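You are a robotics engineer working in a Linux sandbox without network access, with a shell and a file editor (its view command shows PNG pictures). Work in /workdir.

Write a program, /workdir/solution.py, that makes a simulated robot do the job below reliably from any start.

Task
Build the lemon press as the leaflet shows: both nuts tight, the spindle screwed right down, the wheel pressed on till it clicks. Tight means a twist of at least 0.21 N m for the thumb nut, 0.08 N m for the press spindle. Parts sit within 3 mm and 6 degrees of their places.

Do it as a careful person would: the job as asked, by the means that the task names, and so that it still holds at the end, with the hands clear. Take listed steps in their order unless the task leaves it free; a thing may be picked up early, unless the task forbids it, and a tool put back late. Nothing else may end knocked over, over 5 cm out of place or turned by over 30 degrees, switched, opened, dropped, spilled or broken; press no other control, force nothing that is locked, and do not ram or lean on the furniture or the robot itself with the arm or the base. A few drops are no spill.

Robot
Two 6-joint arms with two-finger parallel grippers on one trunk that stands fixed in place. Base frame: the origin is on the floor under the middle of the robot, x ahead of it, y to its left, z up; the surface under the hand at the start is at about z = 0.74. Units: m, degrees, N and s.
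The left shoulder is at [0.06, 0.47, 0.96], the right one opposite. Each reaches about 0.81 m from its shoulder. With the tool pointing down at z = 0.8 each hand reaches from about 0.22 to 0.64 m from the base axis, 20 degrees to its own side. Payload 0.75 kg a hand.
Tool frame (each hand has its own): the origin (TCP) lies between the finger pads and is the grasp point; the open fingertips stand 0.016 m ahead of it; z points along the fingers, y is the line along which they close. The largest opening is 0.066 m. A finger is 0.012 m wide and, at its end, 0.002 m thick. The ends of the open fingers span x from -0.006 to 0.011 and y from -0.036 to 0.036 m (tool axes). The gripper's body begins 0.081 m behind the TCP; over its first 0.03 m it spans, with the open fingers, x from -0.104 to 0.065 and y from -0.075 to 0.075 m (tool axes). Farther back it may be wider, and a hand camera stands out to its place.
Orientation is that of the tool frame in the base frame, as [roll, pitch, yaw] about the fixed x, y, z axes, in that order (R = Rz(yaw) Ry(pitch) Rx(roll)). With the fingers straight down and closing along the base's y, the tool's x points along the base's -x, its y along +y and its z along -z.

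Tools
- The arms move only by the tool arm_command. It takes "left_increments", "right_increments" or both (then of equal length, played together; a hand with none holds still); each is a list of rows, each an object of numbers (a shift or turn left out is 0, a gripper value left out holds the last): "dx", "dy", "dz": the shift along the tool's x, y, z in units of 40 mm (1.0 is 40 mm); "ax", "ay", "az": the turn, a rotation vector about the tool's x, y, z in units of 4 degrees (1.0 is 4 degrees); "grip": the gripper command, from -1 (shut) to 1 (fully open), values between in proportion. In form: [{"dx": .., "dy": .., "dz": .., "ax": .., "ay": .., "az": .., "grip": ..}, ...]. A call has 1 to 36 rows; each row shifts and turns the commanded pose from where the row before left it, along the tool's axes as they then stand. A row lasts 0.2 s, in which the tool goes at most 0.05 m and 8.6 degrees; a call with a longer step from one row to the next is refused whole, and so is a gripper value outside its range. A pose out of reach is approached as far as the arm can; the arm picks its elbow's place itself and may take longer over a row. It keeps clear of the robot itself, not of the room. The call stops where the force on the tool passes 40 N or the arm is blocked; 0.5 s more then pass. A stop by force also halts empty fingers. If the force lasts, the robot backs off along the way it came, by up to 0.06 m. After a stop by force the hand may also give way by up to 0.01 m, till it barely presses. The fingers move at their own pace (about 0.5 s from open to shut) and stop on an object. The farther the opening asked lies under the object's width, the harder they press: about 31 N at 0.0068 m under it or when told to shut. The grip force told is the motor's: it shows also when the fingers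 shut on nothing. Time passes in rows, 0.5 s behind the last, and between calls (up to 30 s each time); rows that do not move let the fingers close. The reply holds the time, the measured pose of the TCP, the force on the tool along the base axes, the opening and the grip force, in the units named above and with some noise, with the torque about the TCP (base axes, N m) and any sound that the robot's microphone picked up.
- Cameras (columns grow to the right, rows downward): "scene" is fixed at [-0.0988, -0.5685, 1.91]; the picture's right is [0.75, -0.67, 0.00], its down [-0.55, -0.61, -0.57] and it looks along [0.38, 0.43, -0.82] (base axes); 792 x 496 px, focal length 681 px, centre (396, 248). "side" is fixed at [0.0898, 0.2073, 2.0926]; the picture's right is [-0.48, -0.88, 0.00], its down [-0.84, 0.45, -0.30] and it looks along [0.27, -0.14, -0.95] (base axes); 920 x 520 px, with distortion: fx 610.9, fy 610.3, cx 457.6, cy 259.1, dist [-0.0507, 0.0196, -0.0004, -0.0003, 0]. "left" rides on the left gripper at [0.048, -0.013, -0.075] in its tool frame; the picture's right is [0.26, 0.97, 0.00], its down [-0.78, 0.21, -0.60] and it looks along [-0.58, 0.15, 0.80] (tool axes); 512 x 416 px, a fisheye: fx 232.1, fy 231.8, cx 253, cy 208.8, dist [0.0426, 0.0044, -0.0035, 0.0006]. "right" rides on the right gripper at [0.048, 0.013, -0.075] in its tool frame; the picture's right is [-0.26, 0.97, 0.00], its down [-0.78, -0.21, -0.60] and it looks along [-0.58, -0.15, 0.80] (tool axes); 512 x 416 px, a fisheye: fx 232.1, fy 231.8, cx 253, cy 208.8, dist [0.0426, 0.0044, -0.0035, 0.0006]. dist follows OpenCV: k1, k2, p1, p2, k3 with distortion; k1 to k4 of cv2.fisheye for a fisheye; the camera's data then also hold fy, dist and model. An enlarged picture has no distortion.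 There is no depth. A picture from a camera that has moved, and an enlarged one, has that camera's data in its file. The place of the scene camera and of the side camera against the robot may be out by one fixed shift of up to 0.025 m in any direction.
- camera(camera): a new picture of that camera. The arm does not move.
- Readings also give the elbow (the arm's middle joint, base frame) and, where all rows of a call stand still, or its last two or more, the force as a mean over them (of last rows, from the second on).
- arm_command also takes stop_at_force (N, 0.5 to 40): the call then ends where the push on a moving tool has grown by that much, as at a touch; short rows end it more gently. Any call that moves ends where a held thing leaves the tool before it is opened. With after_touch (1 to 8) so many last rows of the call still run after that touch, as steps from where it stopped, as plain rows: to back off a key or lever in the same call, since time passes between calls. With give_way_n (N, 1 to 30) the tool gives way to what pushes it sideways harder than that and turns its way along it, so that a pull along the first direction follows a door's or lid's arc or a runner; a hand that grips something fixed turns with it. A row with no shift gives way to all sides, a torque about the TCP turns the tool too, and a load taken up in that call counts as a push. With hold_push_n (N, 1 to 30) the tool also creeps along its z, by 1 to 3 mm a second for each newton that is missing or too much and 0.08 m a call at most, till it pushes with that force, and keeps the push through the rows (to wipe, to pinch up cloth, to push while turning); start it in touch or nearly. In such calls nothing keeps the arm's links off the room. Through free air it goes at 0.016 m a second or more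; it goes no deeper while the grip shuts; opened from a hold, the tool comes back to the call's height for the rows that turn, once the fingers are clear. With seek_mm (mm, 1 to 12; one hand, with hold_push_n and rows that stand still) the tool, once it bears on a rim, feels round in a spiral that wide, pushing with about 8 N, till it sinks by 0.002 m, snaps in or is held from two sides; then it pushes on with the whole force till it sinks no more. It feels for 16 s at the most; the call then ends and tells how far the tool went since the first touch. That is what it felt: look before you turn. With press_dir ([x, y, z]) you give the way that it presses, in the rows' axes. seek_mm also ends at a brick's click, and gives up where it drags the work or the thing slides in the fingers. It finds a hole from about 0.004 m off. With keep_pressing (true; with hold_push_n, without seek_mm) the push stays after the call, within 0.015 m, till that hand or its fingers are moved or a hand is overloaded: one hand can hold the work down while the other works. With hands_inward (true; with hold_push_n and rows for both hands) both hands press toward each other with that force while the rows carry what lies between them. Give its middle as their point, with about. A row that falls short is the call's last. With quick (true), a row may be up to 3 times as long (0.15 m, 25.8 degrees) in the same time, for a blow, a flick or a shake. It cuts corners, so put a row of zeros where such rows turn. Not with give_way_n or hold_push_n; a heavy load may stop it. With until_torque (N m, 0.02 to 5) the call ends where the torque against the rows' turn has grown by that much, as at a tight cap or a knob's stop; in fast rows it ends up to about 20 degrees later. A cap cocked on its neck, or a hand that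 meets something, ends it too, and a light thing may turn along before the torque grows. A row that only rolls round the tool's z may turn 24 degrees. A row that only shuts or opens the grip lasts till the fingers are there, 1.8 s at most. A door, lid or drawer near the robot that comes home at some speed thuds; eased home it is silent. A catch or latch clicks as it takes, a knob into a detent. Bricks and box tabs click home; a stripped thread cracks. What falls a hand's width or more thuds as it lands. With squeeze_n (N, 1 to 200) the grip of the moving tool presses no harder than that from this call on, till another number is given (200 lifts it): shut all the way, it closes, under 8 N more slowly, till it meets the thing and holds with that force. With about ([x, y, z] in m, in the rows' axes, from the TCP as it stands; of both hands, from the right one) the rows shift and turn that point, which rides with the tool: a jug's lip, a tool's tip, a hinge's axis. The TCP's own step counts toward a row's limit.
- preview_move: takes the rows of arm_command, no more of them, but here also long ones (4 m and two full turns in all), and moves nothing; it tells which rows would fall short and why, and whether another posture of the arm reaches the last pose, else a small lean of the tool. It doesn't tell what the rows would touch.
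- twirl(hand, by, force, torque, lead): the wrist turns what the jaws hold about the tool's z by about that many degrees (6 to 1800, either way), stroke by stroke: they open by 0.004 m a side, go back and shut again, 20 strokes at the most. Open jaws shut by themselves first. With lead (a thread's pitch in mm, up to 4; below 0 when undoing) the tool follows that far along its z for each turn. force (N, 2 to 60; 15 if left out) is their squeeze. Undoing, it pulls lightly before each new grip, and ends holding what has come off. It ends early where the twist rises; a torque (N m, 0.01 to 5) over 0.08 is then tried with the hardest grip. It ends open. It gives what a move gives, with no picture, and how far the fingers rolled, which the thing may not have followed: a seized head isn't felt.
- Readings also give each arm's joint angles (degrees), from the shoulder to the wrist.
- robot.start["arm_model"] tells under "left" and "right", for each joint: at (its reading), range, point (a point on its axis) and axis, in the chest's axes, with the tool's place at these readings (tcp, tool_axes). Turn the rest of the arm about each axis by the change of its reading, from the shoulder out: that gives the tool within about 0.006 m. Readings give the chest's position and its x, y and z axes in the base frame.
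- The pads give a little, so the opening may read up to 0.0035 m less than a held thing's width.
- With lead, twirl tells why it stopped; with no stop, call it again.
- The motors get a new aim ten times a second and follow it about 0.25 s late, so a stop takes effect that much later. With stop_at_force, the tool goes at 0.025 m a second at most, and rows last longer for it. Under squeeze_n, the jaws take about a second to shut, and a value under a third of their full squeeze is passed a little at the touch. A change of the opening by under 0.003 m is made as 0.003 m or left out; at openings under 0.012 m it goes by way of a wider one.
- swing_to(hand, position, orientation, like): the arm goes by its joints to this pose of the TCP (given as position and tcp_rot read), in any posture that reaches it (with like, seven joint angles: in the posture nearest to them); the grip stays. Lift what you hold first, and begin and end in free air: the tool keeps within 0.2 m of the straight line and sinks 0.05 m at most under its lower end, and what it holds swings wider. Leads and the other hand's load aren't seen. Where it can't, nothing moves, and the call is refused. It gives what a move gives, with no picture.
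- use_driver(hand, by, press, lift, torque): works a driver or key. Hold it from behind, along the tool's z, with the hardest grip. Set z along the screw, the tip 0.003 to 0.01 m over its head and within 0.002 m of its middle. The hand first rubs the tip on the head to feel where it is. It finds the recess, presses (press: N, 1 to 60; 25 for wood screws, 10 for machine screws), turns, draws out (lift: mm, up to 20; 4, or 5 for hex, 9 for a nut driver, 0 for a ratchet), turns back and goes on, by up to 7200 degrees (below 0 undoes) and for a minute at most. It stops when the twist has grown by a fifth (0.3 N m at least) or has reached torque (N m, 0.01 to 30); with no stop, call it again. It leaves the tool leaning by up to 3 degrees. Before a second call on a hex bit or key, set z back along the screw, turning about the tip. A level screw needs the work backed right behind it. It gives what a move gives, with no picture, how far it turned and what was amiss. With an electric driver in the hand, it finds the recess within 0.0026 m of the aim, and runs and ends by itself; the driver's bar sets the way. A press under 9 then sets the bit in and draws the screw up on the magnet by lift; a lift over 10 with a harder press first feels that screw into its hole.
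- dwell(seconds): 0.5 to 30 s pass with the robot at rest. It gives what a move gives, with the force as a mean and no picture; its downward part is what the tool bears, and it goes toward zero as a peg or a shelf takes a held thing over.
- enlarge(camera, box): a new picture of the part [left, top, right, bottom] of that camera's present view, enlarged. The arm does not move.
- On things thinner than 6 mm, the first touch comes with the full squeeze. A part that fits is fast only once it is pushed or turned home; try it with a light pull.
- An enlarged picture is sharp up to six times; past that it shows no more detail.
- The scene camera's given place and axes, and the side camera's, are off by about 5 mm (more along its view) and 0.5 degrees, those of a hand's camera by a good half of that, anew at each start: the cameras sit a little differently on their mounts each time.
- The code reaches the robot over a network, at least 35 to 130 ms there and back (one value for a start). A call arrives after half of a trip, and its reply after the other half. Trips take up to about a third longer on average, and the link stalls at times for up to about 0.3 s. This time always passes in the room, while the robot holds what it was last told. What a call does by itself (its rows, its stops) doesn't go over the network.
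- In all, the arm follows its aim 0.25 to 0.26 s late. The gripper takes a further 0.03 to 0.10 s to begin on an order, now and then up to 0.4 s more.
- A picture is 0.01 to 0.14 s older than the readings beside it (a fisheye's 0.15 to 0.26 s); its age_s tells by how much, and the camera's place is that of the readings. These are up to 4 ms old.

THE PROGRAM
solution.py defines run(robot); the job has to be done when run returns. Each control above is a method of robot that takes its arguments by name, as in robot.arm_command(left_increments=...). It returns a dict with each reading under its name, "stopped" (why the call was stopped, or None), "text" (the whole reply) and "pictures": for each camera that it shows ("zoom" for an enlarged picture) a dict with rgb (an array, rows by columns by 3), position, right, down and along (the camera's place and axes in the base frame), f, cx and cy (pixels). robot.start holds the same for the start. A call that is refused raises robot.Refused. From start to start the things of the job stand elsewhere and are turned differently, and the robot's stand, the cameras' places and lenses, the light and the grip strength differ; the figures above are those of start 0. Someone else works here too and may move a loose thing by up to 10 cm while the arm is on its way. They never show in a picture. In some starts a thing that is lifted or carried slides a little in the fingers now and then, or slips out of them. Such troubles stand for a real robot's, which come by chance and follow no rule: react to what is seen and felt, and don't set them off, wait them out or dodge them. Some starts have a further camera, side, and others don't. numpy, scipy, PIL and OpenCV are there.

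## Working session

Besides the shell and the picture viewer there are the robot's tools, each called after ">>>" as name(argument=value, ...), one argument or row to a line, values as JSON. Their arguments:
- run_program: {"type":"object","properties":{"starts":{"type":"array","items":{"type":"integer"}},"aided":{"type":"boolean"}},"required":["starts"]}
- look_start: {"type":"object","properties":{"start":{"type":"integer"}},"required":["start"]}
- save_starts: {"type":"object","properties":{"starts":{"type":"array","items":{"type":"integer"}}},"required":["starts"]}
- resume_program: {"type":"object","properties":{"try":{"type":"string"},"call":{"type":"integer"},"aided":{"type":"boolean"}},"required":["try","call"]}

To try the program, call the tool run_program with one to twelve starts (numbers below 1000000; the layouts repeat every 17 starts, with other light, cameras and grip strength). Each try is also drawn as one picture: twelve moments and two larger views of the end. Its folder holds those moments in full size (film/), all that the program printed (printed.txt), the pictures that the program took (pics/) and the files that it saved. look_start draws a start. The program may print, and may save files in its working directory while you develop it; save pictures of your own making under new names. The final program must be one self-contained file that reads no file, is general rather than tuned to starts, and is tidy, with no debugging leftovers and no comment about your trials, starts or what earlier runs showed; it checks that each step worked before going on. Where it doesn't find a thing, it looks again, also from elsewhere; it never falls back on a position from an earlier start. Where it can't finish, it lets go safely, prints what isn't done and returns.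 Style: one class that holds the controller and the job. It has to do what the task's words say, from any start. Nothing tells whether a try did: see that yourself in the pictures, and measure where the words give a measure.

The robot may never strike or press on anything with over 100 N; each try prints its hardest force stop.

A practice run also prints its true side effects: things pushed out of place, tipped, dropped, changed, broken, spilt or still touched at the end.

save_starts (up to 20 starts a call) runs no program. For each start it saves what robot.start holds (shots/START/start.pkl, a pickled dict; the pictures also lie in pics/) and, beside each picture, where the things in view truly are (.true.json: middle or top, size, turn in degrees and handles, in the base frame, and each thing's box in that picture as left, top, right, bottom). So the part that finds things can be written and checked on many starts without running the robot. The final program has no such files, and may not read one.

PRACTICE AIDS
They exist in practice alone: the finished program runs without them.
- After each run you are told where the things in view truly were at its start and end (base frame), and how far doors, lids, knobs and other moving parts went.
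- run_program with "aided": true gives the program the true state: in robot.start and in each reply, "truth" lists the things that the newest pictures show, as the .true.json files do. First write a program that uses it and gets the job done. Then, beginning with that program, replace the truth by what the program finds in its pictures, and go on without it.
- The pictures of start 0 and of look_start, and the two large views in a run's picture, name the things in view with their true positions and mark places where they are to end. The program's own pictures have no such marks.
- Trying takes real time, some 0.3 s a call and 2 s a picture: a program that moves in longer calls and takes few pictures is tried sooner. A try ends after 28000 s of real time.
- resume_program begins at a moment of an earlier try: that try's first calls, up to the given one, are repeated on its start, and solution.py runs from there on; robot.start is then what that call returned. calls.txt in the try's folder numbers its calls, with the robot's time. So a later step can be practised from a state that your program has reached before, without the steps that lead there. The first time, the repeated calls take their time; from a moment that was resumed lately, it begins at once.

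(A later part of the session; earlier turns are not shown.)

```bash
cd /workdir && cat src/60_handling.py
```

```text
    # ----------------------------------------------------------------------------------------------- handling

    def look(self, arm):
        arm.view = self.make_view(self.robot.camera(camera=arm.side)["pictures"][arm.side], arm.camera)
        return arm.view

    def confirm(self, view, body, *spreads):
        """Looks for a body where it should be, allowing it more play only where that fits clearly better.
        True if it shows there in its colours."""
        recall = best = self.remember()
        needed = 0.55
        for spread in spreads or [np.zeros(6)]:
            self.loosen(body, spread)
            share = self.observe(view, body)
            if share > needed and self.resemblance(view, [body])[1] > max(0.15, 1.1 - share):
                best, needed = self.remember(), share + 0.13
            recall()
            if needed > 0.88:
                break
        best()
        return best is not recall

    def root_of(self, body):
        return body if body.parent is None or body.parent.kind == "arm" else self.root_of(body.parent)

    def sight(self, view, body):
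        """True if a resting body, or what it stands in, shows about where it should be."""
        root = self.root_of(body)
        if root.parent is not None:
            return self.confirm(view, body, *SLIPS)
        nudge = FLAT * [1, 1, 0, 0, 0, 40 / root.shape.radius]
        found = self.confirm(view, root, 0.4 * nudge, 4 * nudge)
        return found if root is body else self.confirm(view, body)

    def shows(self, arm, marks):
        """True if enough of one of the marks lies open to the arm's camera to tell where it is."""
        return any(len(self.edges(arm.view, mark.shape, invert(self.where(arm.camera)) @ self.where(mark),
                                  self.screens(arm.camera, mark))[0]) > 70 for mark in marks)

    def vantage(self, arm, hover, marks):
        """The pose nearest to a hover from which the marks show past the load."""
        points = self.obstacles(arm, self.other(arm))
        offsets = sorted(itertools.product((0, -45, 45, -90, 90), (0, -45, 45, -90, 90), (0, 45, 120, 160)), key=length)
        try:
            for offset in offsets:
                pose = shift(*offset) @ hover
                if self.effort(arm, [pose]) < np.inf and (not any(offset) or self.room(arm, pose, arm.opening, points, arm.held) > 8):
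                    arm.joints = self.joints_for(arm, pose)
                    if self.shows(arm, marks):
                        return pose
        finally:
            arm.joints = self.latest.stances[BOTH.index(arm.side)][0]
        return hover

    def holds(self, arm, view):
        return arm.opening > arm.grasp.width - 7 and self.confirm(view, arm.held, *SLIPS)

    @staticmethod
    def is_askew(arm):
        """True if the load has turned or slid so far in the fingers that it has to be taken anew."""
        tilt = angle_between(arm.held.pose[:3, 2], arm.grasp.pose[2, :3])
        slide = place_points(arm.held.pose, arm.grasp.pose[:3, 3])
        return tilt > 20 or (arm.grasp.use == "twirl" and (tilt > 6 or length(slide * [1.6, 0, 1]) > 5.5))

    def watch_load(self, arm, marks=()):
        """Looks how the load sits in the fingers and where the marks are that it is to meet."""
        view = self.look(arm)
        if not self.holds(arm, view):
            raise self.Trouble(f"the {arm.held.kind} is not in the fingers as it should be")
        if marks and not any([self.sight(view, marks[0])] + [self.confirm(view, mark) for mark in marks[1:]]) \
                and self.shows(arm, marks):
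            self.lost = self.root_of(marks[0])
            raise self.Trouble(f"the {marks[0].kind} is not where it was")

    def close_in(self, arm, body, grasp):
        """Brings the open fingers round a body by sight and shuts them."""
        planned = self.where(body) @ grasp.pose
        self.travel(arm, planned @ shift(z=-STAND_OFF), grasp.opening)
        for distance in (STAND_OFF / 2, 0):
            if not self.sight(self.look(arm), body):
                self.lost = body
                raise self.Trouble(f"the {body.kind} is not where it was")
            goal = self.where(body) @ grasp.pose
            if np.abs(twist_between(planned, goal)).max() > 9:
                raise self.Trouble(f"the {body.kind} has been moved")
            if not distance:
                self.settle(arm, goal @ shift(z=-STAND_OFF / 2), 2.5)
            self.slide(arm, goal @ shift(z=-distance - 1), 7, rest=1)
        self.settle(arm, goal, 0.9 if grasp.use == "twirl" else 1.2, height=0.6)
        self.set_grip(arm, 0)
        if abs(arm.opening + 1.5 - grasp.width) > 4:
            self.let_go(arm, grasp.opening)
            raise self.Trouble(f"the fingers missed the {body.kind}")

    def pick(self, arm, body, grasp):
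        """Takes a body from where it rests, or from the other hand."""
        giver = self.other(arm)
        if giver.held is not body:
            self.park(giver)
        self.close_in(arm, body, grasp)
        along = twist_between(self.where(arm), self.where(body) @ grasp.pose) * [1, 0, 1, 0, 1, 0]
        self.put(body, arm, pose_of(along) @ invert(grasp.pose), [0.5, 0.25, 0.5, 1.5, 0.7, 0.7], kept=[1, 0, 1, 0, 1, 0])
        arm.held, arm.grasp = body, grasp
        if giver.held is body:
            self.let_go(giver, giver.grasp.opening + 10)
            self.park(giver)
        else:
            self.slide(arm, shift(z=body.rise) @ self.where(arm), 6, rest=1)
        self.watch_load(arm)

    def let_go(self, arm, opening):
        arm.held, arm.aim_known = None, False
        self.set_grip(arm, opening)
        self.slide(arm, self.where(arm) @ shift(z=-STAND_OFF), 9, rest=1)

    def other(self, arm):
        return self.arms["right" if arm.side == "left" else "left"]

    def lower(self, arm, pose, speed=4.0):
        """Goes down to a pose in short stages, pressing a little if need be, and tells how far above it the tool stays."""
        distance = self.where(arm)[2, 3] - pose[2, 3]
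        for height in np.linspace(distance, 0, int(max(distance, 0) / 18) + 2)[1:]:
            stage = shift(z=height) @ pose
            self.slide(arm, stage, speed)
            lag = self.where(arm)[2, 3] - stage[2, 3]
            if lag > (5 if height else 2):
                self.play([(arm, [arm.aim + (self.line(arm, stage, stage, 1)[0] - arm.joints) * min(1, 6 / lag)])])
                if self.where(arm)[2, 3] > stage[2, 3] + 5:
                    break
        return self.where(arm)[2, 3] - pose[2, 3]

    def above(self, arm, goal, seat, height):
        """The tool's pose that holds its load at a height over its seat."""
        return self.where(goal.parent) @ shift(z=height) @ seat @ invert(arm.held.pose)

    def line_up(self, arm, goal, seat, aside=(0, 0)):
        """Brings the load's foot by sight to just over where it enters."""
        for _ in range(3):
            self.slide(arm, self.above(arm, goal, seat, goal.entry + 7), 6, rest=1)
            before = self.above(arm, goal, seat, 0)
            self.watch_load(arm, goal.marks)
            if np.abs(twist_between(before, self.above(arm, goal, seat, 0))).max() < 2.5:
                break
        foot = place_points(arm.held.pose @ invert(seat), (seat @ shift(*arm.held.shape.middle))[:3, 3] * [1, 1, 0]
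                            + UP * place_points(seat, arm.held.shape.corners)[:, 2].min())
        self.settle(arm, shift(*aside) @ self.above(arm, goal, seat, goal.entry + 3), 0.7, foot,
                    arm.held.shape.half[0] * (arm.held.kind not in ROUND))

    def enter(self, arm, goal, seat):
        """Starts the load into its seat, trying a little aside where it bears on a rim or gives way in the fingers."""
        depth = min(goal.lead_in, goal.entry - goal.drop)
        for aside in itertools.islice(goal.pecks, len(PECKS)):
            self.line_up(arm, goal, seat, aside)
            if goal.parent and self.is_askew(arm):
                self.back_out(arm, goal, seat, "has shifted in the fingers")
            lag = self.lower(arm, shift(*aside) @ self.above(arm, goal, seat, goal.entry - depth))
            if depth < 4:
                return
            if lag < 0.5 * depth:
                self.watch_load(arm)
                load = invert(self.where(goal.parent)) @ self.where(arm.held)
                if place_points(load - seat, arm.held.shape.corners)[:, 2].max() < goal.entry - depth + goal.slack:
                    return
        self.back_out(arm, goal, seat, "does not go in")

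    def back_out(self, arm, goal, seat, complaint):
        """Lifts a load that is stuck straight out of its seat, and raises Trouble."""
        load = invert(self.where(goal.parent)) @ self.where(arm.held)
        rise = goal.entry + HOVER - place_points(load - seat, arm.held.shape.corners)[:, 2].min()
        self.slide(arm, shift(z=rise) @ self.where(arm), 7)
        raise self.Trouble(f"the {arm.held.kind} {complaint}")

    def put_in(self, arm, goal, seat):
        """Lowers the load into its seat and lets go."""
        body = arm.held
        self.enter(arm, goal, seat)
        if self.lower(arm, self.above(arm, goal, seat, goal.drop - 1.5), 6) > 4.5:
            self.back_out(arm, goal, seat, "sticks on its way in")
        if goal.drop:
            self.slide(arm, shift(z=1.5) @ self.where(arm), 3)
        self.release(arm, goal, seat)
        self.check_seat(arm, body, goal)

    def release(self, arm, goal, seat):
        self.put(arm.held, goal.parent, seat, goal.play, kept=FLAT * (goal.parent is None))
        arm.held.rise = max(RISE, goal.entry + 10)
        self.let_go(arm, arm.grasp.width + 2 * RELEASE)

    @staticmethod
    def seated(body, goal):
        """True if the belief has the body in its seat."""
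        if goal.parent is None or body.parent is not goal.parent or goal.loose:
            return False
        offset = place_points(body.pose, body.shape.middle) - place_points(goal.seat, body.shape.middle)
        offset[2] -= np.clip(offset[2], 0, goal.thread)
        turns = [twist_between(goal.seat @ alike, body.pose)[3:] * [1, 1, body.kind not in ROUND] for alike in goal.alike]
        return length(offset) < 2.2 + goal.play[0] and length(np.array(turns)).min() < 5

    def check_seat(self, arm, body, goal):
        """Raises Trouble unless the body shows in its seat."""
        view = self.look(arm)
        for mark in goal.marks:
            self.confirm(view, mark)
        recall = self.remember()
        if not (self.confirm(view, body, *SEAT_DOUBTS) if goal.parent else self.sight(view, body)):
            self.lost = body
            raise self.Trouble(f"the {body.kind} is not where it was put")
        if goal.parent:
            if not self.seated(body, goal):
                raise self.Trouble(f"the {body.kind} is not seated")
            recall()
            self.confirm(view, body)

    @staticmethod
    def goal_for(body, parent, seat, **details):
        """Where a body is to go. Heights are counted from the seat: at the entry it meets its counterpart, at the drop
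        it is let go, at the thread it begins to screw. It goes freely by the lead-in at least, and has caught on
        something if a corner stays behind by more than the slack. The play tells how loosely it sits. The marks are
        looked at on the way in. A push fit is loose until it has snapped in."""
        return Record(**{**dict(parent=parent, seat=seat, alike=ALIKE[body.kind], entry=0.0, drop=0.0, thread=0.0,
                                lead_in=7.0, slack=5.5, play=FLAT * [0.4, 0.4, 0, 0, 0, 0.5], marks=[], loose=False,
                                sides=BOTH, uses=("carry", "twirl"), pecks=itertools.cycle(PECKS), finish=None), **details})

    def set_aside(self, body, goal, keep_clear=()):
        """Moves a body to a free spot on the table from where one grasp takes it to its goal, if it has one.
        For a body that has fallen over, it may have to do if that grasp sets it upright."""
        start, holders = self.where(body), [arm for arm in self.arms.values() if arm.held is body]
        rightings = (False, True) if max((start @ alike)[2, 2] for alike in goal.alike) > -0.7 else (True,)
        if not holders and not self.plan(body, start, self.goal_for(body, None, shift(z=2) @ start, uses=ON_TABLE)):
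            raise self.Trouble(f"the {body.kind} lies out of the hands' reach")
        for righting, sides in itertools.product(rightings, dict.fromkeys([tuple(goal.sides), BOTH, *zip(BOTH)])):
            for pose in self.free_poses(body, sides, keep_clear):
                stop = self.goal_for(body, None, pose, uses=ON_TABLE, sides=[arm.side for arm in holders] or BOTH)
                onward = self.goal_for(body, None, on_table(*pose[:2, 3]), uses=ON_TABLE) if righting else goal
                if self.plan(body, start, stop) and (goal.seat is None or self.plan(body, pose, onward, fresh=True)):
                    return self.carry(body, stop)
        for arm in holders:
            self.lost = body
            self.put_down(arm)
        raise self.Trouble(f"no hand can take the {body.kind} where it belongs")

    def fetch(self, body, goal):
        """Takes a body and holds it over its goal; gives the arm and the seat."""
        if self.is_missing(body):
            self.lost = self.root_of(body)
            raise self.Trouble(f"the {self.lost.kind} has not been found")
        plan = self.plan(body, self.where(body), goal)
        for _ in range(2):
            if plan is None:
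                self.set_aside(body, goal)
                plan = self.plan(body, self.where(body), goal)
        if plan and plan.arm.held is not body:
            self.pick(plan.arm, body, plan.grasp)
            plan = self.plan(body, self.where(body), goal)
        if plan is None:
            raise self.Trouble(f"the {body.kind} cannot be taken to its place from where it is")
        arm, seat = plan.arm, plan.seat
        if goal.parent:
            body.places = [(goal.parent, seat)] + [place for place in body.places if place[0] is not goal.parent]
        self.park(self.other(arm))
        hover = self.above(arm, goal, seat, goal.entry + HOVER)
        vantage = self.vantage(arm, hover, goal.marks) if goal.marks else hover
        self.travel(arm, vantage)
        self.watch_load(arm, goal.marks)
        moved = self.above(arm, goal, seat, goal.entry + HOVER)
        if np.abs(twist_between(vantage, moved)).max() > 8:
            self.travel(arm, moved)
        return arm, seat

    def carry(self, body, goal):
        if not self.seated(body, goal):
            arm, seat = self.fetch(body, goal)
            (goal.finish or self.put_in)(arm, goal, seat)

    def persist(self, action, *arguments):
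        """Tries an action until it works, and between tries sorts out what has gone wrong."""
        for tries_left in range(8, -1, -1):
            try:
                return action(*arguments)
            except self.Trouble:
                if not tries_left:
                    raise
            self.recover()

    def put_down(self, arm):
        """Lowers whatever the fingers hold onto a free part of the table until it touches, and lets go."""
        body, tool = arm.held, self.where(arm)
        height = length(place_points(body.pose, body.shape.corners)).max() + 10
        for spot in self.free_poses(body, [arm.side], ()):
            for pose in (shift(*spot[:3, 3] - self.where(body)[:3, 3]) @ tool, leaning(arm.side, spot[:3, 3])):
                steps = [shift(z=TABLE + z - pose[2, 3]) @ pose for z in np.arange(height, 20, -5)]
                if self.effort(arm, steps) < np.inf and self.room(arm, steps[-1], WIDEST, self.obstacles(arm), grazing=True) > 3:
                    self.travel(arm, steps[0])
                    any(self.lower(arm, step) > 3.5 for step in steps)
                    self.put(body, None, self.where(body), np.zeros(6))
                    return self.let_go(arm, min(WIDEST, arm.opening + 20))
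        raise self.Trouble(f"there is no room to put the {body.kind} down")

    def recover(self):
        """Frees a hand whose load is gone or askew, and searches for what is missing."""
        for arm in self.arms.values():
            if arm.held and not self.holds(arm, self.look(arm)):
                self.lost = arm.held
                if arm.opening > 0.2:
                    self.put_down(arm)
                else:
                    self.put(self.lost, None, self.where(self.lost), np.zeros(6))
                    arm.held = None
        if self.lost:
            self.search(self.lost)
            self.lost = None
```

```bash
cd /workdir && cat src/55_plan.py src/25_grasps.py
```

```text
    # ----------------------------------------------------------------------------------------------- planning

    def map_clutter(self, views):
        """Finds the table's edges and the room that other things take: all that no view sees the table through."""
        grid = np.stack(np.meshgrid(np.arange(180, 820, 8.0), np.arange(-760, 700, 8.0), TABLE + np.arange(0, 300, 15.0),
                                    indexing="ij"), axis=-1).astype(np.float32)
        free, taken = np.zeros(grid.shape[:3], bool), np.zeros(grid.shape[:2], int)
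        for view in views:
            self.revisit(view)
            table, dark = self.colour_map(view, "table"), self.colour_map(view, "dark")
            pixels = self.project(view.picture, place_points(invert(self.where(view.camera)), grid))
            column, row = np.moveaxis(np.int32(pixels + 0.5).clip(0, np.subtract(dark.shape[::-1], 1)), -1, 0)
            inside = self.in_frame(view.picture, pixels)
            free |= inside & (cv2.erode(table, None) > 0.5)[row, column]
            known = self.silhouette(view, [body for body in self.bodies if body.shape and body.kind != "palm"])
            strange = cv2.dilate(np.maximum(np.maximum(table, dark), known), np.ones((5, 5))) < 0.3
            taken += (inside & strange[row, column])[..., 0]
        self.revisit(self.latest)
        bare = grid[cv2.morphologyEx(np.uint8(free[..., 0]), cv2.MORPH_OPEN, np.ones((3, 3))) > 0][:, 0]
        self.front, self.left_edge = np.percentile(bare[:, 0], 0.5) - 6, np.percentile(bare[:, 1], 99.8)
        on_top = (grid[..., 0, 0] > self.front + 12) & (grid[..., 0, 1] < self.left_edge - 12)
        apart = cKDTree(self.obstacles(*self.arms.values())[:, :2]).query(grid[..., 0, :2])[0] > 14
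        columns = cv2.morphologyEx(np.uint8((taken > 0) & ~free[..., 0] & on_top & apart), cv2.MORPH_OPEN, np.ones((2, 2)))
        solid = np.logical_and.accumulate(~free, axis=2) & (cv2.dilate(columns, None) > 0)[..., None]
        self.clutter = np.vstack([PLATFORM, grid[solid & ~binary_erosion(solid)] + 7 * UP])

    def obstacles(self, *apart):
        """Points on everything but these bodies and arms and what they carry."""
        left_out = {id(member) for body in apart for member in self.members(body)}
        return np.vstack([self.clutter] + [place_points(self.where(body), body.shape.skin[body.shape.normals[:, 2] > -0.9])
                                           for body in self.bodies if body.shape and id(body) not in left_out])

    def room(self, arm, pose, opening, points, load=None, grazing=False):
        """How far a hand at a pose, and a load in it, stay from the table and from the points; 30 at most.
        Fingers that are allowed to graze need only just clear the table."""
        parts = [(arm.palm, pose)] + [(finger, pose @ shift(y=sign * opening / 2)) for sign, finger in zip((-1, 1), arm.fingers)]
        least = 30.0
        for part, at in parts + ([(load, pose @ load.pose)] if load else []):
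            shape = part.shape
            height = (shape.corners @ at[2, :3]).min() + at[2, 3] - TABLE
            least = min(least, 12 * (height - 1) if grazing and part.kind == "finger" else height)
            near = points[np.abs((points - at[:3, 3]) @ at[:3, 2] - shape.middle[2]) < shape.half[2] + least]
            near = place_points(invert(at), near)
            gaps = (np.abs(near - shape.middle) - shape.half).max(axis=1)
            least = min(least, -depth_in(shape.planes, near[gaps < least]).max(initial=-30))
        return least

    def effort(self, arm, poses, reserve=True):
        """How hard a hand finds it to take these poses: stretch, lean and twist. Infinite if it cannot,
        or if that leaves no reserve for corrections."""
        joints, spare = [], reserve * np.array([5, 4, 9, 5, 5, 5])
        for pose in poses:
            joints.append(self.joints_for(arm, pose))
            if joints[-1] is None or np.any(joints[-1] < LOWEST_JOINTS + spare) or np.any(joints[-1] > HIGHEST_JOINTS - spare):
                return np.inf
        _, _, elbow, roll, pitch, twist = np.abs(joints).T
        return ((max(0, 55 - elbow.min()) / 22) ** 2 + (angle_between(poses[0][:3, 2], -UP) / 40) ** 2
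                + (twist.max() / 170) ** 4 + (roll.max() / 90) ** 2 + max(0, 30 - pitch.min()) / 15)

    @staticmethod
    def pick_poses(pose, rise):
        """The tool's poses for taking a thing: standing off, coming in, grasping, lifting."""
        return [pose @ shift(z=-STAND_OFF), pose @ shift(z=-STAND_OFF / 2), pose, shift(z=rise) @ pose]

    @staticmethod
    def put_poses(pose, goal):
        """The tool's poses for putting a thing in: hovering, going down, letting go, backing off."""
        return [shift(z=goal.entry + HOVER) @ pose, shift(z=goal.entry / 2 + goal.drop) @ pose,
                shift(z=goal.drop) @ pose, shift(z=goal.drop) @ pose @ shift(z=-STAND_OFF)]

    def plan(self, body, start, goal, fresh=False):
        """The best arm, grasp and seat for taking a body from a pose, or from the hand that holds it, to a goal."""
        holder = next((arm for arm in self.arms.values() if arm.held is body and arm.side in goal.sides and not fresh), None)
        if holder and goal.parent and (holder.grasp.use not in goal.uses or self.is_askew(holder)):
            return None
        if holder:
            choices = [(holder, Record(**dict(vars(holder.grasp), pose=invert(body.pose))))]
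        else:
            choices = [(self.arms[side], grasp) for side in goal.sides for grasp in GRASPS[body.kind] if grasp.use in goal.uses]
        seats, known, options = goal.seat @ np.array(goal.alike), {}, []
        rise = body.rise if fresh or all(arm.held is not body for arm in self.arms.values()) else 0

        def cached(name, arm, pose, compute):
            key = name, arm.side, (pose[:3].round(2) + 0.0).tobytes()
            if key not in known:
                known[key] = compute()
            return known[key]

        for arm, grasp in choices:
            pick = start @ grasp.pose
            first = 0.0 if holder else self.effort(arm, self.pick_poses(pick, rise)) if pick[2, 2] < -0.55 else np.inf
            if first < np.inf:
                for seat, put in zip(seats, self.where(goal.parent) @ seats @ grasp.pose):
                    if put[2, 2] < -0.55:
                        second = cached("effort", arm, put, lambda: self.effort(arm, self.put_poses(put, goal), not holder))
                        wrist = abs(self.twist_of(arm, put) - self.twist_of(arm, pick)) / 400
                        options.append(Record(cost=first + second + wrist + grasp.cost, arm=arm, grasp=grasp, seat=seat, pick=pick, put=put))
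        points = self.obstacles(body, *self.arms.values())
        at_pick = points if rise else self.obstacles(body, self.other(body.parent))
        own, best = place_points(start, body.shape.skin), None
        for option in sorted((option for option in options if option.cost < np.inf), key=lambda option: option.cost):
            if best and option.cost > best.cost - 0.02:
                break
            arm, grasp = option.arm, option.grasp
            room = cached("put", arm, option.put, lambda: min(
                self.room(arm, shift(z=3 * bool(holder)) @ pose, grasp.width + 2 * RELEASE, points, grazing=True)
                for pose in self.put_poses(option.put, goal))) + bool(holder)
            if room > 1.2 and not holder:
                room = min(room, cached("pick", arm, option.pick, lambda: min(
                    [self.room(arm, pose, grasp.opening, at_pick, grazing=True) for pose in self.pick_poses(option.pick, rise)]
                    + [30 * (self.room(arm, option.pick, grasp.opening, own) > 1.2)])))
            option.cost += max(0, 7 - room) / 6 + max(0, 18 - room) / 60
            if room > 1.2 and (best is None or option.cost < best.cost):
                best = option
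        return best

    @staticmethod
    def twist_of(arm, pose):
        """Roughly the wrist's angle for a pose of the tool."""
        outward = pose[:2, 3] - SHOULDER[arm.side][:2]
        return np.arctan2(outward[0] * pose[1, 1] - outward[1] * pose[0, 1], outward @ pose[:2, 1]) / RADIAN % 360 - 90

    def free_poses(self, body, sides, keep_clear):
        """Poses in which a body has room on the table, those first that are roomy, near and handy for these arms."""
        spots = np.array(list(itertools.product(np.arange(self.front, 640, 12), np.arange(-620, self.left_edge, 12))))
        others = cKDTree(np.vstack([self.obstacles(body, *self.arms.values())[:, :2], *keep_clear]))

        def spare(points):
            return np.minimum(others.query(points)[0], np.minimum(points[:, 0] - self.front, self.left_edge - points[:, 1]) + 8)

        room = spare(spots) - body.shape.half[:2].min()
        cost = (np.maximum(0, 45 - room) + length(spots - self.where(body)[:2, 3]) / 20
                + sum(np.abs(length(spots - SHOULDER[side][:2]) - 420).clip(70) for side in sides) / 3)
        tried = []
        for spot in spots[np.argsort(cost)][room[np.argsort(cost)] > 9]:
            if len(tried) < 8 and all(length(spot - other) > 40 for other in tried):
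                poses = [on_table(*spot, yaw) @ shift(*-place_points(resting, body.shape.middle)[:2]) @ resting
                         for resting, period in RESTINGS[body.kind] for yaw in range(0, period or 1, 30)]
                poses = [pose for pose in poses if spare(place_points(pose, body.shape.skin[::5])[:, :2]).min() > 9]
                tried += [spot] * bool(poses)
                yield from poses

    def raised(self, arm, pose, height, pull):
        """Joint readings for the tool lifted to a height and drawn toward the shoulder, at least by the pull."""
        inward, rise = unit((SHOULDER[arm.side] - pose[:3, 3]) * [1, 1, 0]), max(0, height - pose[2, 3])
        for distance in np.arange(pull, 300 * bool(rise or pull), 10):
            joints = self.joints_for(arm, shift(*inward * distance + rise * UP) @ pose)
            if joints is not None and joints[2] > LOWEST_JOINTS[2] + 5:
                return joints
        return self.line(arm, pose, pose, 1)[0]

    def exposure(self, arm, path):
        """What a way costs: its length, and with a load also how far that would fall and how near to the table's edge."""
        if not arm.held:
            return len(path)
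        x, y, z = np.transpose([place_points(self.pose_for(arm, joints) @ arm.held.pose, arm.held.shape.middle) for joints in path[::2]])
        return len(path) * np.mean(1 + 6 * (z - TABLE) / np.minimum(x - self.front, self.left_edge - y).clip(30, 200))

    def low_stops(self, arm, goal):
        """Poses on the way to a goal up to which a load may be carried without rising much."""
        step, height = self.line(arm, goal, goal, 1)[0] - arm.joints, self.where(arm)[2, 3] + 15
        poses = [self.pose_for(arm, arm.joints + share * step) for share in (0.35, 0.6) if arm.held and goal[2, 3] > height + 50]
        poses = [shift(z=height - pose[2, 3]) @ pose for pose in poses]
        return [pose for pose in poses if self.effort(arm, [pose]) < np.inf]

    def route(self, arm, goal, opening):
        """Joint readings, one for each row, that take the tool to a pose clear of everything."""
        start, points = self.where(arm), self.obstacles(arm)
        slack = np.array([self.room(arm, pose, opening, points, arm.held) - 3 for pose in (start, goal)])

        def is_clear(path, margin):
            for k in np.argsort(np.arange(len(path)) % 4, kind="stable"):
                pose = self.pose_for(arm, path[k])
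                away = [length(pose[:3, 3] - at[:3, 3]) + angle_between(pose[:3, 0], at[:3, 0]) for at in (start, goal)]
                if self.room(arm, pose, opening, points, arm.held) < min(margin, *(slack + 0.1 * np.array(away))):
                    return False
            return True

        def paths_between(first, last):
            for height, (slant, pull) in itertools.product(TABLE + np.array([0, 70, 110, 150, 190, 230, 280, 330]),
                                                           ((0, 0), (0, 70), (30, 30), (70, 70), (0, 160), (30, 160))):
                stops = [arm.joints] + [self.raised(arm, *stop) for stop in ((first, 0, 0), (first, height, slant), (first, height, pull),
                                                                             (last, height, pull), (last, height, slant), (last, 0, 0))]
                stops += self.line(arm, goal, goal, 1)
                yield [joints for pair in zip(stops, stops[1:]) if np.abs(pair[1] - pair[0]).max() > 0.3
                       for joints in self.sweep(arm.side, *pair)] or stops[-1:]

        def roomier(pose):
            asides = [pose] + [shift(*step, 10) @ pose for step in circle(30, corners=12)]
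            return max((aside for aside in asides if aside is pose or self.effort(arm, [aside], False) < np.inf),
                       key=lambda aside: min(20, self.room(arm, aside, opening, points, arm.held)))

        for margins, sidestep in (((22, 12, 5), False), ((12, 5, 1), True)):
            ends = [map(roomier, (start, goal))] if sidestep else [(first, goal) for first in [start] + self.low_stops(arm, goal)]
            paths = sorted((path for pair in ends for path in paths_between(*pair)), key=lambda path: self.exposure(arm, path))
            for margin, path in itertools.product(margins, paths):
                if is_clear(path, margin):
                    return path
        raise self.Trouble("there is no clear way for the hand")

    def travel(self, arm, goal, opening=None):
        """Takes the tool to a pose through free air. An arm that is too hemmed in to renew its aim does so there."""
        with contextlib.suppress(self.Trouble):
            self.renew_aim(arm)
        path = self.route(arm, goal, max(arm.opening, opening or 0))
        before = path[max(0, len(path) - 3)]
        self.follow(arm, path, opening, rest=1)
        self.learn_friction(arm, before)
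        arm.parked = False
        self.renew_aim(arm)

    def park(self, *arms):
        for arm in arms:
            if not arm.parked:
                self.travel(arm, leaning(arm.side, SHOULDER[arm.side] * [1, 0.8, 1] + [190, 0, 50]))
                arm.parked = True


# ------------------------------------------------------------------------------------------------------ grasps

ALL_ROUND, LEANS, STEEP = range(0, 360, 15), range(-45, 46, 15), (-15, 0, 15)
DIAGONALS = [quarter + angle for quarter in range(0, 360, 90) for angle in (35, 45, 55)]
ON_TABLE = "carry", "twirl", "shift"


def pinches(point, azimuths, tilts, width, bite, gap=7.0, use="carry", cost=0.0, frame=UPRIGHT):
    """Grasps of a point in a thing's axes. The jaws close across the azimuth, the fingers lean about that line
    by the tilt, and their tips reach past the point by the bite. A thing to be twirled lies on the tool's axis."""
    back = shift(0 if use == "twirl" else -3, 0, bite - TIP_Z)
    return [Record(pose=frame @ shift(*point) @ turn("z", azimuth) @ turn("y", 180 - tilt) @ back,
                   width=width, opening=width + 2 * gap, use=use, cost=cost) for azimuth in azimuths for tilt in tilts]


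def wall_pinches(point, azimuths, tilts, width, bite, cost=0.0):
    """Grasps of a wall that runs round a thing's z, at a point turned by each azimuth."""
    return [grasp for azimuth in azimuths for grasp in
            pinches(place_points(turn("z", azimuth), np.array(point)), (azimuth, azimuth + 180), tilts, width, bite, cost=cost)]


GRASPS = {
    "base": [grasp for x in (-ROD_OFFSET, ROD_OFFSET) for grasp in pinches((x, 0, 58), ALL_ROUND, LEANS, 8, 11, 9)
             if grasp.pose[0, 2] * x < 1],
    "pan": (wall_pinches((0, 68.8, 12), (-90, 0, 90), LEANS, 2.5, 5)
            + [grasp for x in (-35, 35) for grasp in wall_pinches((x, 68.8, 12), (0, 90, 180, 270), LEANS, 2.5, 5, 1.0)]),
    "stave": [grasp for z in (8, STAVE_LENGTH - 8) for grasp in
              pinches((0, 0, z), (0, 180), ALL_ROUND, 9, 7) + pinches((0, 0, z), (90, 270), ALL_ROUND, 18, 2.5, use="shift")
              + pinches((0, 0, z), (0, 180), DIAGONALS, 9, 4, cost=0.5)
              + pinches((0, 0, z), (90, 270), DIAGONALS, 18, -1.2, use="shift", cost=0.5)],
    "hoop": wall_pinches((0, 43.3, HOOP_HEIGHT - 1.5), ALL_ROUND, STEEP, 12, 5.5),
    "ram": (pinches((0, 0, RAM_HEIGHT - 12), ALL_ROUND, STEEP, 28, 7, 6)
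            + pinches((0, 0, RAM_HEIGHT - 12), ALL_ROUND, range(30, 331, 15), 28, 7, 6, use="shift")),
    "tube": [grasp for z in (12, TUBE_LENGTH - 12) for grasp in
             pinches((0, 0, z), ALL_ROUND, ALL_ROUND, 18, 7) + pinches((0, 0, z), ALL_ROUND, DIAGONALS, 18, 4, cost=0.5)],
    "beam": pinches((0, 0, 12), (0, 180), LEANS, 30, 6),
    "nut": (pinches((0, 0, 6), ALL_ROUND, [0], 30, 2.3, use="twirl")
            + pinches((0, 0, 7.5), ALL_ROUND, (*LEANS, -50, 50), 30, 1.5, use="shift")
            + pinches((0, 0, 4.2), ALL_ROUND, (130, 150, 180, 210, 230), 30, 1.0, use="shift")),
    "spindle": (pinches((0, 0, 7), ALL_ROUND, [0], 28, 4.5, use="twirl")
                + pinches((0, 0, -22), ALL_ROUND, (-80, -90, -105), 12, 5.5, 6, use="offer")
                + pinches((0, 0, 7), ALL_ROUND, ALL_ROUND, 28, 4, 5, use="shift")
                + pinches((0, 0, 7), np.arange(0, 360, 7.5), np.arange(-135, -44, 7.5), 28, 1.5, 5, use="shift", cost=0.5)
                + pinches((0, 7, 0), (0, 180), ALL_ROUND, 14, -7.2, 5, use="shift", cost=0.5, frame=turn("x", 90))),
    "wheel": pinches((0, 0, 19), ALL_ROUND, STEEP, 24, 5.5) + pinches((0, 0, 19), ALL_ROUND, (-45, -30, 30, 45), 24, 5.5, use="shift"),
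}

# The poses, in a thing's own axes, in which it looks and serves the same.
SPINS = [turn("z", angle) for angle in ALL_ROUND]
HALF_TURNS = [turn("z", 0), turn("z", 180)]
ALIKE = {"pan": [UPRIGHT], "hoop": SPINS, "ram": SPINS, "beam": HALF_TURNS, "nut": SPINS, "spindle": SPINS, "wheel": SPINS,
         "stave": HALF_TURNS + [pose @ shift(z=STAVE_LENGTH) @ turn("y", 180) for pose in HALF_TURNS],
         "tube": SPINS + [pose @ shift(z=TUBE_LENGTH) @ turn("y", 180) for pose in SPINS]}
```

```bash
cd /workdir && cat src/40_vision.py && cat src/30_belief.py
```

```text
    # ------------------------------------------------------------------------------------------------- vision

    def make_view(self, picture, camera):
        image = cv2.GaussianBlur(picture["rgb"].astype(np.float32), (0, 0), 0.7)
        return Record(picture=picture, camera=camera, image=image, slopes={}, colours={}, stances=self.latest.stances)

    def revisit(self, moment):
        """Poses the arms, in the belief, as they stood at a view or a reply."""
        for arm, (joints, opening) in zip(self.arms.values(), moment.stances):
            self.set_joints(arm, joints)
            for sign, finger in zip((-1, 1), arm.fingers):
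                finger.pose = shift(y=sign * opening / 2)

    @staticmethod
    def project(picture, points):
        """Pixels for points given in the camera's axes."""
        flat = points[..., :2]
        if picture.get("model") == "fisheye":
            angle = np.arctan2(length(flat), points[..., 2])
            flat = unit(flat) * (angle * np.polyval([*picture["dist"][::-1], 1], angle ** 2))[..., None]
        else:
            flat = flat / np.maximum(points[..., 2:], 1e-6)
        return flat * [picture["f"], picture.get("fy", picture["f"])] + [picture["cx"], picture["cy"]]

    @staticmethod
    def in_frame(picture, pixels):
        height, width = picture["rgb"].shape[:2]
        inside = np.all((pixels > 4) & (pixels < [width - 5, height - 5]), axis=-1)
        if picture.get("model") == "fisheye":
            inside &= length(pixels - [picture["cx"], picture["cy"]]) < 0.49 * width
        return inside

    @staticmethod
    def blocked(planes, points, eye, margin):
        """Which points cannot be seen from the eye, for solids that are grown by the margin."""
        normals, size = planes[..., :3].reshape(-1, 3).T, (len(points), *planes.shape[:2])
        room = (margin - planes[..., 3].ravel() - points @ normals).reshape(size)
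        rate = ((eye - points) @ normals).reshape(size)
        cross = room / np.where(rate == 0, 1e-9, rate)
        return np.any(np.where(rate < 0, cross, 0).max(axis=2) < np.where(rate >= 0, cross, 1).min(axis=2), axis=1)

    def screens(self, camera, body):
        """The shapes that may stand between a camera and a body, as (shape, pose, margin)."""
        eye, middle = self.where(camera)[:3, 3], place_points(self.where(body), body.shape.middle)
        found = []
        for other in self.bodies:
            if other.shape is None or other is body or (other.kind == "palm" and other.parent is camera.parent):
                continue
            pose = self.where(other)
            centre = place_points(pose, other.shape.middle)
            share = np.clip((centre - eye) @ (middle - eye) / length(middle - eye) ** 2, 0, 1)
            if length(eye + share * (middle - eye) - centre) < other.shape.radius + share * body.shape.radius:
                found.append((other.shape, pose, 1.0 if other.kind in ("finger", "palm") else -0.3))
        return found

    def visible(self, view, shape, pose, points, screens):
        """Which points of a shape show in the view, with the shape at a pose in the camera's axes."""
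        seen = self.in_frame(view.picture, self.project(view.picture, place_points(pose, points)))
        camera = self.where(view.camera)
        for other, other_pose, margin in [(shape, camera @ pose, -0.35)] + screens:
            to_other = invert(other_pose) @ camera
            seen[seen] = ~self.blocked(other.planes, place_points(to_other @ pose, points[seen]), to_other[:3, 3], margin)
        return seen

    def edges(self, view, shape, pose, screens):
        """The points and tangents of the shape's edges and outlines that show in the view."""
        eye = invert(pose)[:3, 3]
        across = np.cross(shape.tangents, eye - shape.points)
        sine = np.clip(shape.radii / (length(across)[:, None] + 1e-9), -1, 1)
        points = shape.points + shape.radii * (np.sqrt(1 - sine ** 2) * unit(across) + sine * np.cross(unit(across), shape.tangents))
        keep = length(np.cross(unit(points - eye), shape.tangents)) > 0.15
        keep[keep] = self.visible(view, shape, pose, points[keep], screens)
        return points[keep], shape.tangents[keep]

    def pixel_flow(self, view, pose, points):
        """The points' pixels, and how these move for a unit of each twist of the shape."""
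        pixels = self.project(view.picture, place_points(pose, points))
        moved = [self.project(view.picture, place_points(pose @ pose_of(step), points)) for step in 0.01 * np.eye(6)]
        return pixels, (np.stack(moved, axis=2) - pixels[..., None]) / 0.01

    def pixel_normals(self, view, pose, points, tangents):
        along = unit(self.project(view.picture, place_points(pose, points + 0.02 * tangents))
                     - self.project(view.picture, place_points(pose, points)))
        return along[:, ::-1] * [-1, 1]

    @staticmethod
    def slopes(view, blur):
        """The strength of the picture's edges across eight directions, less what all directions share, in hundredths."""
        if blur not in view.slopes:
            image = np.log(cv2.GaussianBlur(view.image, (0, 0), 0.6 * blur) + 25)
            across, down = cv2.Sobel(image, -1, 1, 0) / 8, cv2.Sobel(image, -1, 0, 1) / 8
            maps = np.stack([length(across * float(np.cos(a)) + down * float(np.sin(a))) for a in np.arange(8) * np.pi / 8])
            maps = maps / (maps.max(axis=0) + 0.06 / blur)
            view.slopes[blur] = np.rint(100 * (maps - maps.mean(axis=0))).astype(np.int8)
        return view.slopes[blur]

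    def search_edges(self, view, pose, points, tangents, root):
        """Searches the likely poses (pose + root @ offset) on ever finer grids for the best overlap of edges."""
        pick = np.linspace(0, len(points) - 1, min(len(points), 160)).astype(int)
        points, tangents = points[pick], tangents[pick]
        height, width = view.image.shape[:2]
        offset, reach = np.zeros(6), None
        while True:
            here = pose @ pose_of(root @ offset)
            pixels, flow = self.pixel_flow(view, here, points)
            normals = self.pixel_normals(view, here, points, tangents)
            if reach is None:
                _, spread, axes = np.linalg.svd((flow @ root).reshape(-1, 6) / np.sqrt(len(points)), full_matrices=False)
                reach = 3 * spread
            if reach.max() < 4:
                return offset
            step = next(s for s in (2, 3, 4, 6, 8, 12, 16, 24, 32, 64) if np.prod(2 * (reach // s) + 1) < 30000 or s == 64)
            ticks = [np.arange(-(r // step), r // step + 1) * step / max(s, 1e-9) for r, s in zip(reach, spread)]
            trials = np.stack(np.meshgrid(*ticks), axis=-1).reshape(-1, 6) @ axes
            direction = np.round(np.arctan2(normals[:, 1], normals[:, 0]) * 8 / np.pi).astype(int) % 8
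            scores = []
            for batch in np.array_split(trials, len(trials) // 1000 + 1):
                moved = (batch @ (flow @ root).reshape(-1, 6).T + pixels.ravel() + 0.5).astype(np.int32)
                rows, columns = moved[:, 1::2].clip(0, height - 1), moved[:, ::2].clip(0, width - 1)
                scores.append(self.slopes(view, step)[direction, rows, columns].mean(axis=1))
            offset = offset + trials[np.argmax(np.concatenate(scores) - 0.4 * np.sum((offset + trials) ** 2, axis=1))]
            reach = np.minimum(reach, 1.5 * step if step > 2 else 0)

    @staticmethod
    def match_edges(view, pixels, normals, spread):
        """For each point, the distance along its normal to the likeliest edge, and that edge's strength."""
        reach = int(2 * spread) + 2
        ticks = np.arange(-reach - 1, reach + 2)
        profile = 0
        for aside in (-1.5, 0, 1.5):
            at = (pixels + aside * normals[:, ::-1] * [1, -1])[:, None] + ticks[:, None] * normals[:, None]
            profile += cv2.remap(view.image, at.astype(np.float32), None, cv2.INTER_LINEAR, borderMode=cv2.BORDER_REPLICATE)
        slope = length((profile[:, 2:] - profile[:, :-2]) / (profile.mean(axis=1, keepdims=True) + 75)) / 2
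        before, here, after = slope[:, :-2], slope[:, 1:-1], slope[:, 2:]
        score = ((here >= before) & (here > after)) * np.minimum(here, 0.2) * np.exp(-0.5 * (ticks[2:-2] / spread) ** 2)
        rows, best = np.arange(len(pixels)), score.argmax(axis=1)
        before, here, after = before[rows, best], here[rows, best], after[rows, best]
        fraction = np.clip(0.5 * (before - after) / np.minimum(before - 2 * here + after, -1e-9), -0.5, 0.5)
        return ticks[2:-2][best] + fraction, np.clip((here - 0.012) / 0.04, 0, 1) * (score[rows, best] > 0)

    def fit(self, view, body):
        """Fits a body's edges to a view, within what the belief allows; None if too little of it shows."""
        start = invert(self.where(view.camera)) @ self.where(body)
        screens = self.screens(view.camera, body)
        points, tangents = self.edges(view, body.shape, start, screens)
        if len(points) < 15:
            return None
        matrix = self.relative_sensitivity(body, view.camera)
        matrix[5] *= body.kind not in ROUND
        floor = np.square(np.r_[[0.12] * 3, [0.15 / body.shape.radius / RADIAN] * 3])
        root = np.linalg.cholesky(matrix @ self.covariance @ matrix.T + np.diag(floor))
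        offset = self.search_edges(view, start, points, tangents, root)
        for spread in (3.0, 2.0, 1.5, 1.2):
            pose = start @ pose_of(root @ offset)
            if spread > 1.8:
                points, tangents = self.edges(view, body.shape, pose, screens)
                if len(points) < 15:
                    return None
            pixels, flow = self.pixel_flow(view, pose, points)
            normals = self.pixel_normals(view, pose, points, tangents)
            distance, strength = self.match_edges(view, pixels, normals, spread)
            flow = np.einsum("ni,nij->nj", normals, flow)
            noise = np.hypot(0.35, 0.25 * length(flow[:, :3]))
            flow, step = flow @ root, np.zeros(6)
            for tolerance in np.geomspace(spread, 0.5 * spread, 4):
                miss = (distance - flow @ step) / np.maximum(tolerance, 1.5 * noise)
                weight = strength / (1 + miss ** 2) ** 2 / noise ** 2 * min(0.4, 60 / len(points))
                information = flow.T @ (flow * weight[:, None]) + np.eye(6)
                step = np.linalg.solve(information, flow.T @ (weight * distance) - offset)
            offset = offset + step
        agreeing = (np.abs(distance - flow @ step) < 2 * noise) & (strength > 0.1)
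        lit = self.colour_map(view, "dark")[tuple(np.int32(pixels[:, ::-1] + 0.5).clip(0, np.subtract(view.image.shape[:2], 1)).T)] < 0.5
        return Record(pose=start @ pose_of(root @ offset), offset=offset, information=information,
                      gain=np.linalg.solve(root, matrix @ self.covariance).T,
                      share=agreeing.sum() / max(np.sum(agreeing | lit), 0.6 * len(points)))

    def observe(self, view, body):
        """Updates the belief from a body's edges in a view. Gives the share of them that it saw, or 0 for too few."""
        for _ in range(3):
            fit = self.fit(view, body)
            if fit is None or fit.share < 0.4 or length(fit.offset) > 7:
                return 0.0
            before = self.where(view.camera), self.where(body)
            self.correct(fit.gain @ fit.offset)
            if np.abs(twist_between(invert(before[0]) @ before[1], fit.pose)).max() < 4:
                break
        self.covariance -= fit.gain @ (np.eye(6) - np.linalg.inv(fit.information)) @ fit.gain.T
        return fit.share

# ---------------------------------------------------------------------------------------------- the controller

CAMERA_MOUNT = {"left": pose_of([48.2, -12.8, -74.7, -31.15, -24.0, 72.45]),
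                "right": pose_of([48.2, 12.8, -74.7, -25.7, -33.35, 100.8])}
OFFSET_SPREAD = np.array([1.8, 0.8, 0.8, 4.0, 2.5, 2.5])
PLAY = np.array([0.06, 0.08, 0.08, 0.1, 0.12, 0.12])
JOINT_SCATTER = np.array([0.06, 0.14, 0.15, 0.06, 0.09, 0.08])
STIFFNESS = np.array([4.0, 4.5, 4.4, 0.9, 3.0, 0.18])
FLAT = np.array([1, 1, 0, 0, 0, 1])
SLIPS = [0.5, 0.1, 0.5, 0.6, 0.8, 0.4], [1.5, 0.3, 1.5, 1.8, 2.4, 1.2], [4, 0.3, 8, 1.5, 4, 1], [3, 0.5, 3, 4, 12, 3]
SEAT_DOUBTS = [0.7, 0.7, 2, 1.5, 1.5, 1], [3, 3, 6, 5, 5, 5]
BOTH = ("left", "right")
AWAY = shift(z=-5000)
PLATFORM = np.array([(x, y, z) for y in range(-620, 621, 10) for x, z in ((185, 800), (185, 820), (185, 840), (160, 840), (130, 840))], float)
STAND_OFF, RISE, HOVER, RELEASE, STROKE = 40.0, 20.0, 22.0, 5.0, 290.0
LIGHT_GRIP, HARD_GRIP = 13, 200
PECKS = [(0, 0), (0, 0), (1.2, 0), (-0.6, 1), (-0.6, -1), (-2, 0), (1, 1.7), (1, -1.7)]
# Rounds of places (x, y, z, tilt, twist) from which the right hand looks at its half of the table; the left mirrors them.
STATIONS = [[(375, -370, 1000, 0, 0), (455, -420, 945, -12, 0), (455, -335, 945, 0, -60), (385, -225, 950, -15, -30),
             (450, -220, 945, 24, 0), (345, -90, 980, 0, 0), (480, -80, 945, 15, 90)],
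            [(400, -500, 950, 10, 0), (470, -300, 950, 28, 0), (420, -280, 940, 0, 30), (310, -400, 960, -4, 0),
             (385, -170, 940, -15, 0), (455, -115, 940, 0, -60)]]


class PressBuilder:
    class Trouble(Exception):
        """A step did not work out."""

    def __init__(self, robot):
        self.robot = robot
        self.covariance = np.zeros((0, 0))
        self.bodies = []
        self.clutter = PLATFORM
        self.shapes = {"base": base_shape(), "pan": pan_shape(), "rack": rack_shape(), "stave": stave_shape(),
                       "hoop": hoop_shape(), "ram": ram_shape(), "stand": stand_shape(), "tube": tube_shape(),
                       "beam": beam_shape(), "nut": nut_shape(), "spindle": spindle_shape(), "wheel": wheel_shape()}
        self.arms = {side: self.add_arm(side) for side in BOTH}
        (self.base, self.rack, self.pan, self.stand, self.beam, self.wheel, self.hoop, self.ram, self.spindle, *self.nuts) = (
            self.add_body(kind, None, AWAY, np.zeros(6)) for kind in "base rack pan stand beam wheel hoop ram spindle nut nut".split())
        self.staves = [self.add_body("stave", self.rack, slot, [0.6, 0.6, 0.2, 0.3, 0.3, 2]) for slot in RACK_SLOTS]
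        self.tubes = [self.add_body("tube", self.stand, slot, [0.6, 0.6, 0.4, 0.3, 0.3, 0]) for slot in STAND_SLOTS]
        self.lost = None
        self.note(robot.start)

    # ------------------------------------------------------------------------------------------------- belief

    def add_states(self, spread):
        first, count = len(self.covariance), len(spread)
        self.covariance = np.pad(self.covariance, (0, count))
        self.covariance[first:, first:] = np.diag(np.square(spread))
        return slice(first, first + count)

    def add_body(self, kind, parent, pose, spread, shape=None):
        """Adds a thing whose pose is given against its parent: another body, an arm, or None for the room."""
        body = Record(kind=kind, shape=shape or self.shapes.get(kind), parent=parent, pose=pose, rise=RISE, last_seen=None,
                      places=[(parent, pose)] if kind in ("stave", "tube") else [], states=self.add_states(spread))
        self.bodies.append(body)
        return body

    def add_arm(self, side):
        """An arm's foot and camera sit a little off, and its joints differ from their readings by offsets and play."""
        arm = Record(kind="arm", side=side, errors=np.zeros(12), joints=np.zeros(6), opening=WIDEST, held=None,
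                     grasp=None, view=None, parked=False,
                     aim=None, aim_known=False, heading=np.zeros(6), trim=np.zeros((2, 6)), table_colour=None,
                     states=self.add_states(np.r_[OFFSET_SPREAD, PLAY]))
        arm.parent = self.add_body("foot", None, shift(*SHOULDER[side]), [4, 4, 3, 0.4, 0.4, 0])
        arm.camera = self.add_body("camera", arm, CAMERA_MOUNT[side], [2.5, 2.5, 2.5, 0.6, 0.6, 0.6])
        arm.palm = self.add_body("palm", arm, np.eye(4), np.zeros(6), palm_shape(-1 if side == "left" else 1))
        arm.fingers = [self.add_body("finger", arm, np.eye(4), np.zeros(6), finger_shape(sign)) for sign in (-1, 1)]
        return arm

    @staticmethod
    def misplacement(arm):
        """The motion that takes an arm from where it is meant to stand to where it stands."""
        return arm.parent.pose @ shift(*-SHOULDER[arm.side])

    def pose_for(self, arm, joints):
        """Where the tool truly is when the joints read so."""
        return self.misplacement(arm) @ tool_pose(arm.side, joints + arm.errors[:6] + arm.errors[6:])

    def joints_for(self, arm, pose):
        """What the joints read when the tool truly is there; None if it is out of reach."""
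        joints = solve_joints(arm.side, invert(self.misplacement(arm)) @ pose)
        return None if joints is None else joints - arm.errors[:6] - arm.errors[6:]

    def where(self, body):
        """The believed pose in the base frame; for an arm that of its tool."""
        if body is None:
            return np.eye(4)
        return self.pose_for(body, body.joints) if body.kind == "arm" else self.where(body.parent) @ body.pose

    def is_missing(self, body):
        return self.where(body)[2, 3] < 0

    def sensitivity(self, body):
        """The body's twist in the base frame for a unit of each state."""
        matrix = np.zeros((6, len(self.covariance)))
        while body is not None:
            if body.kind == "arm":
                twists = joint_twists(body.side, body.joints + body.errors[:6])
                matrix[:, body.states] = np.tile(adjoint(self.misplacement(body)) @ twists, 2)
            else:
                matrix[:, body.states] = adjoint(self.where(body))
            body = body.parent
        return matrix

    def relative_sensitivity(self, body, other):
        """The same for the body's motion against another, in the body's own axes."""
        return adjoint(invert(self.where(body))) @ (self.sensitivity(body) - self.sensitivity(other))

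    def correct(self, change):
        for arm in self.arms.values():
            arm.errors = arm.errors + change[arm.states]
        for body in self.bodies:
            if change[body.states].any():
                body.pose = body.pose @ pose_of(change[body.states])

    def put(self, body, parent, pose, spread, kept=np.zeros(6)):
        """Gives a body a new parent and pose. Kept and spread, both in the parent's axes, tell which of its
        former errors stay with it and how large the new ones are."""
        axes = np.kron(np.eye(2), pose[:3, :3])
        former = self.relative_sensitivity(body, parent)
        change = np.eye(len(self.covariance))
        change[body.states] = axes.T @ np.diag(kept) @ axes @ former
        self.covariance = change @ self.covariance @ change.T
        body.parent, body.pose = parent, pose
        self.loosen(body, spread)

    def loosen(self, body, spread):
        """Adds doubt about a body's pose, in its parent's axes; a load turns about the fingertips."""
        pivot = shift(3, 0, 8) if body.parent is not None and body.parent.kind == "arm" else shift(*body.pose[:3, 3])
        axes = adjoint(invert(body.pose) @ pivot)
        axes[5] *= body.kind not in ROUND
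        self.covariance[body.states, body.states] += axes @ np.diag(np.square(spread)) @ axes.T

    def note(self, reply):
        """Takes over the readings of a reply."""
        self.latest = Record(stances=[], heard=str(reply.get("heard", "")))
        for side, arm in self.arms.items():
            pose = shift(*np.multiply(reply[side + "_position"], 1000))
            pose[:3, :3] = Rotation.from_euler("xyz", reply[side + "_tcp_rot"], degrees=True).as_matrix()
            joints = solve_joints(side, pose)
            if joints is None:
                joints = np.delete(reply[side + "_joint angles"], 2)
            if arm.aim is None or reply.get("stopped"):
                arm.aim, arm.aim_known = joints, False
            arm.opening, arm.grip_force = reply[side + "_grip_width"] * 1000, reply[side + "_grip_force"]
            self.latest.stances.append((joints, arm.opening))
        self.revisit(self.latest)
        return reply

    def set_joints(self, arm, joints):
        """What is known of the joints' play fades as they move."""
        kept = np.full(6, np.exp(-np.abs(joints - arm.joints).max() / 15))
        play = np.arange(6, 12) + arm.states.start
        arm.joints = joints
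        arm.errors[6:] *= kept
        self.covariance[play] *= kept[:, None]
        self.covariance[:, play] *= kept
        self.covariance[play, play] += (1 - kept ** 2) * PLAY ** 2
```

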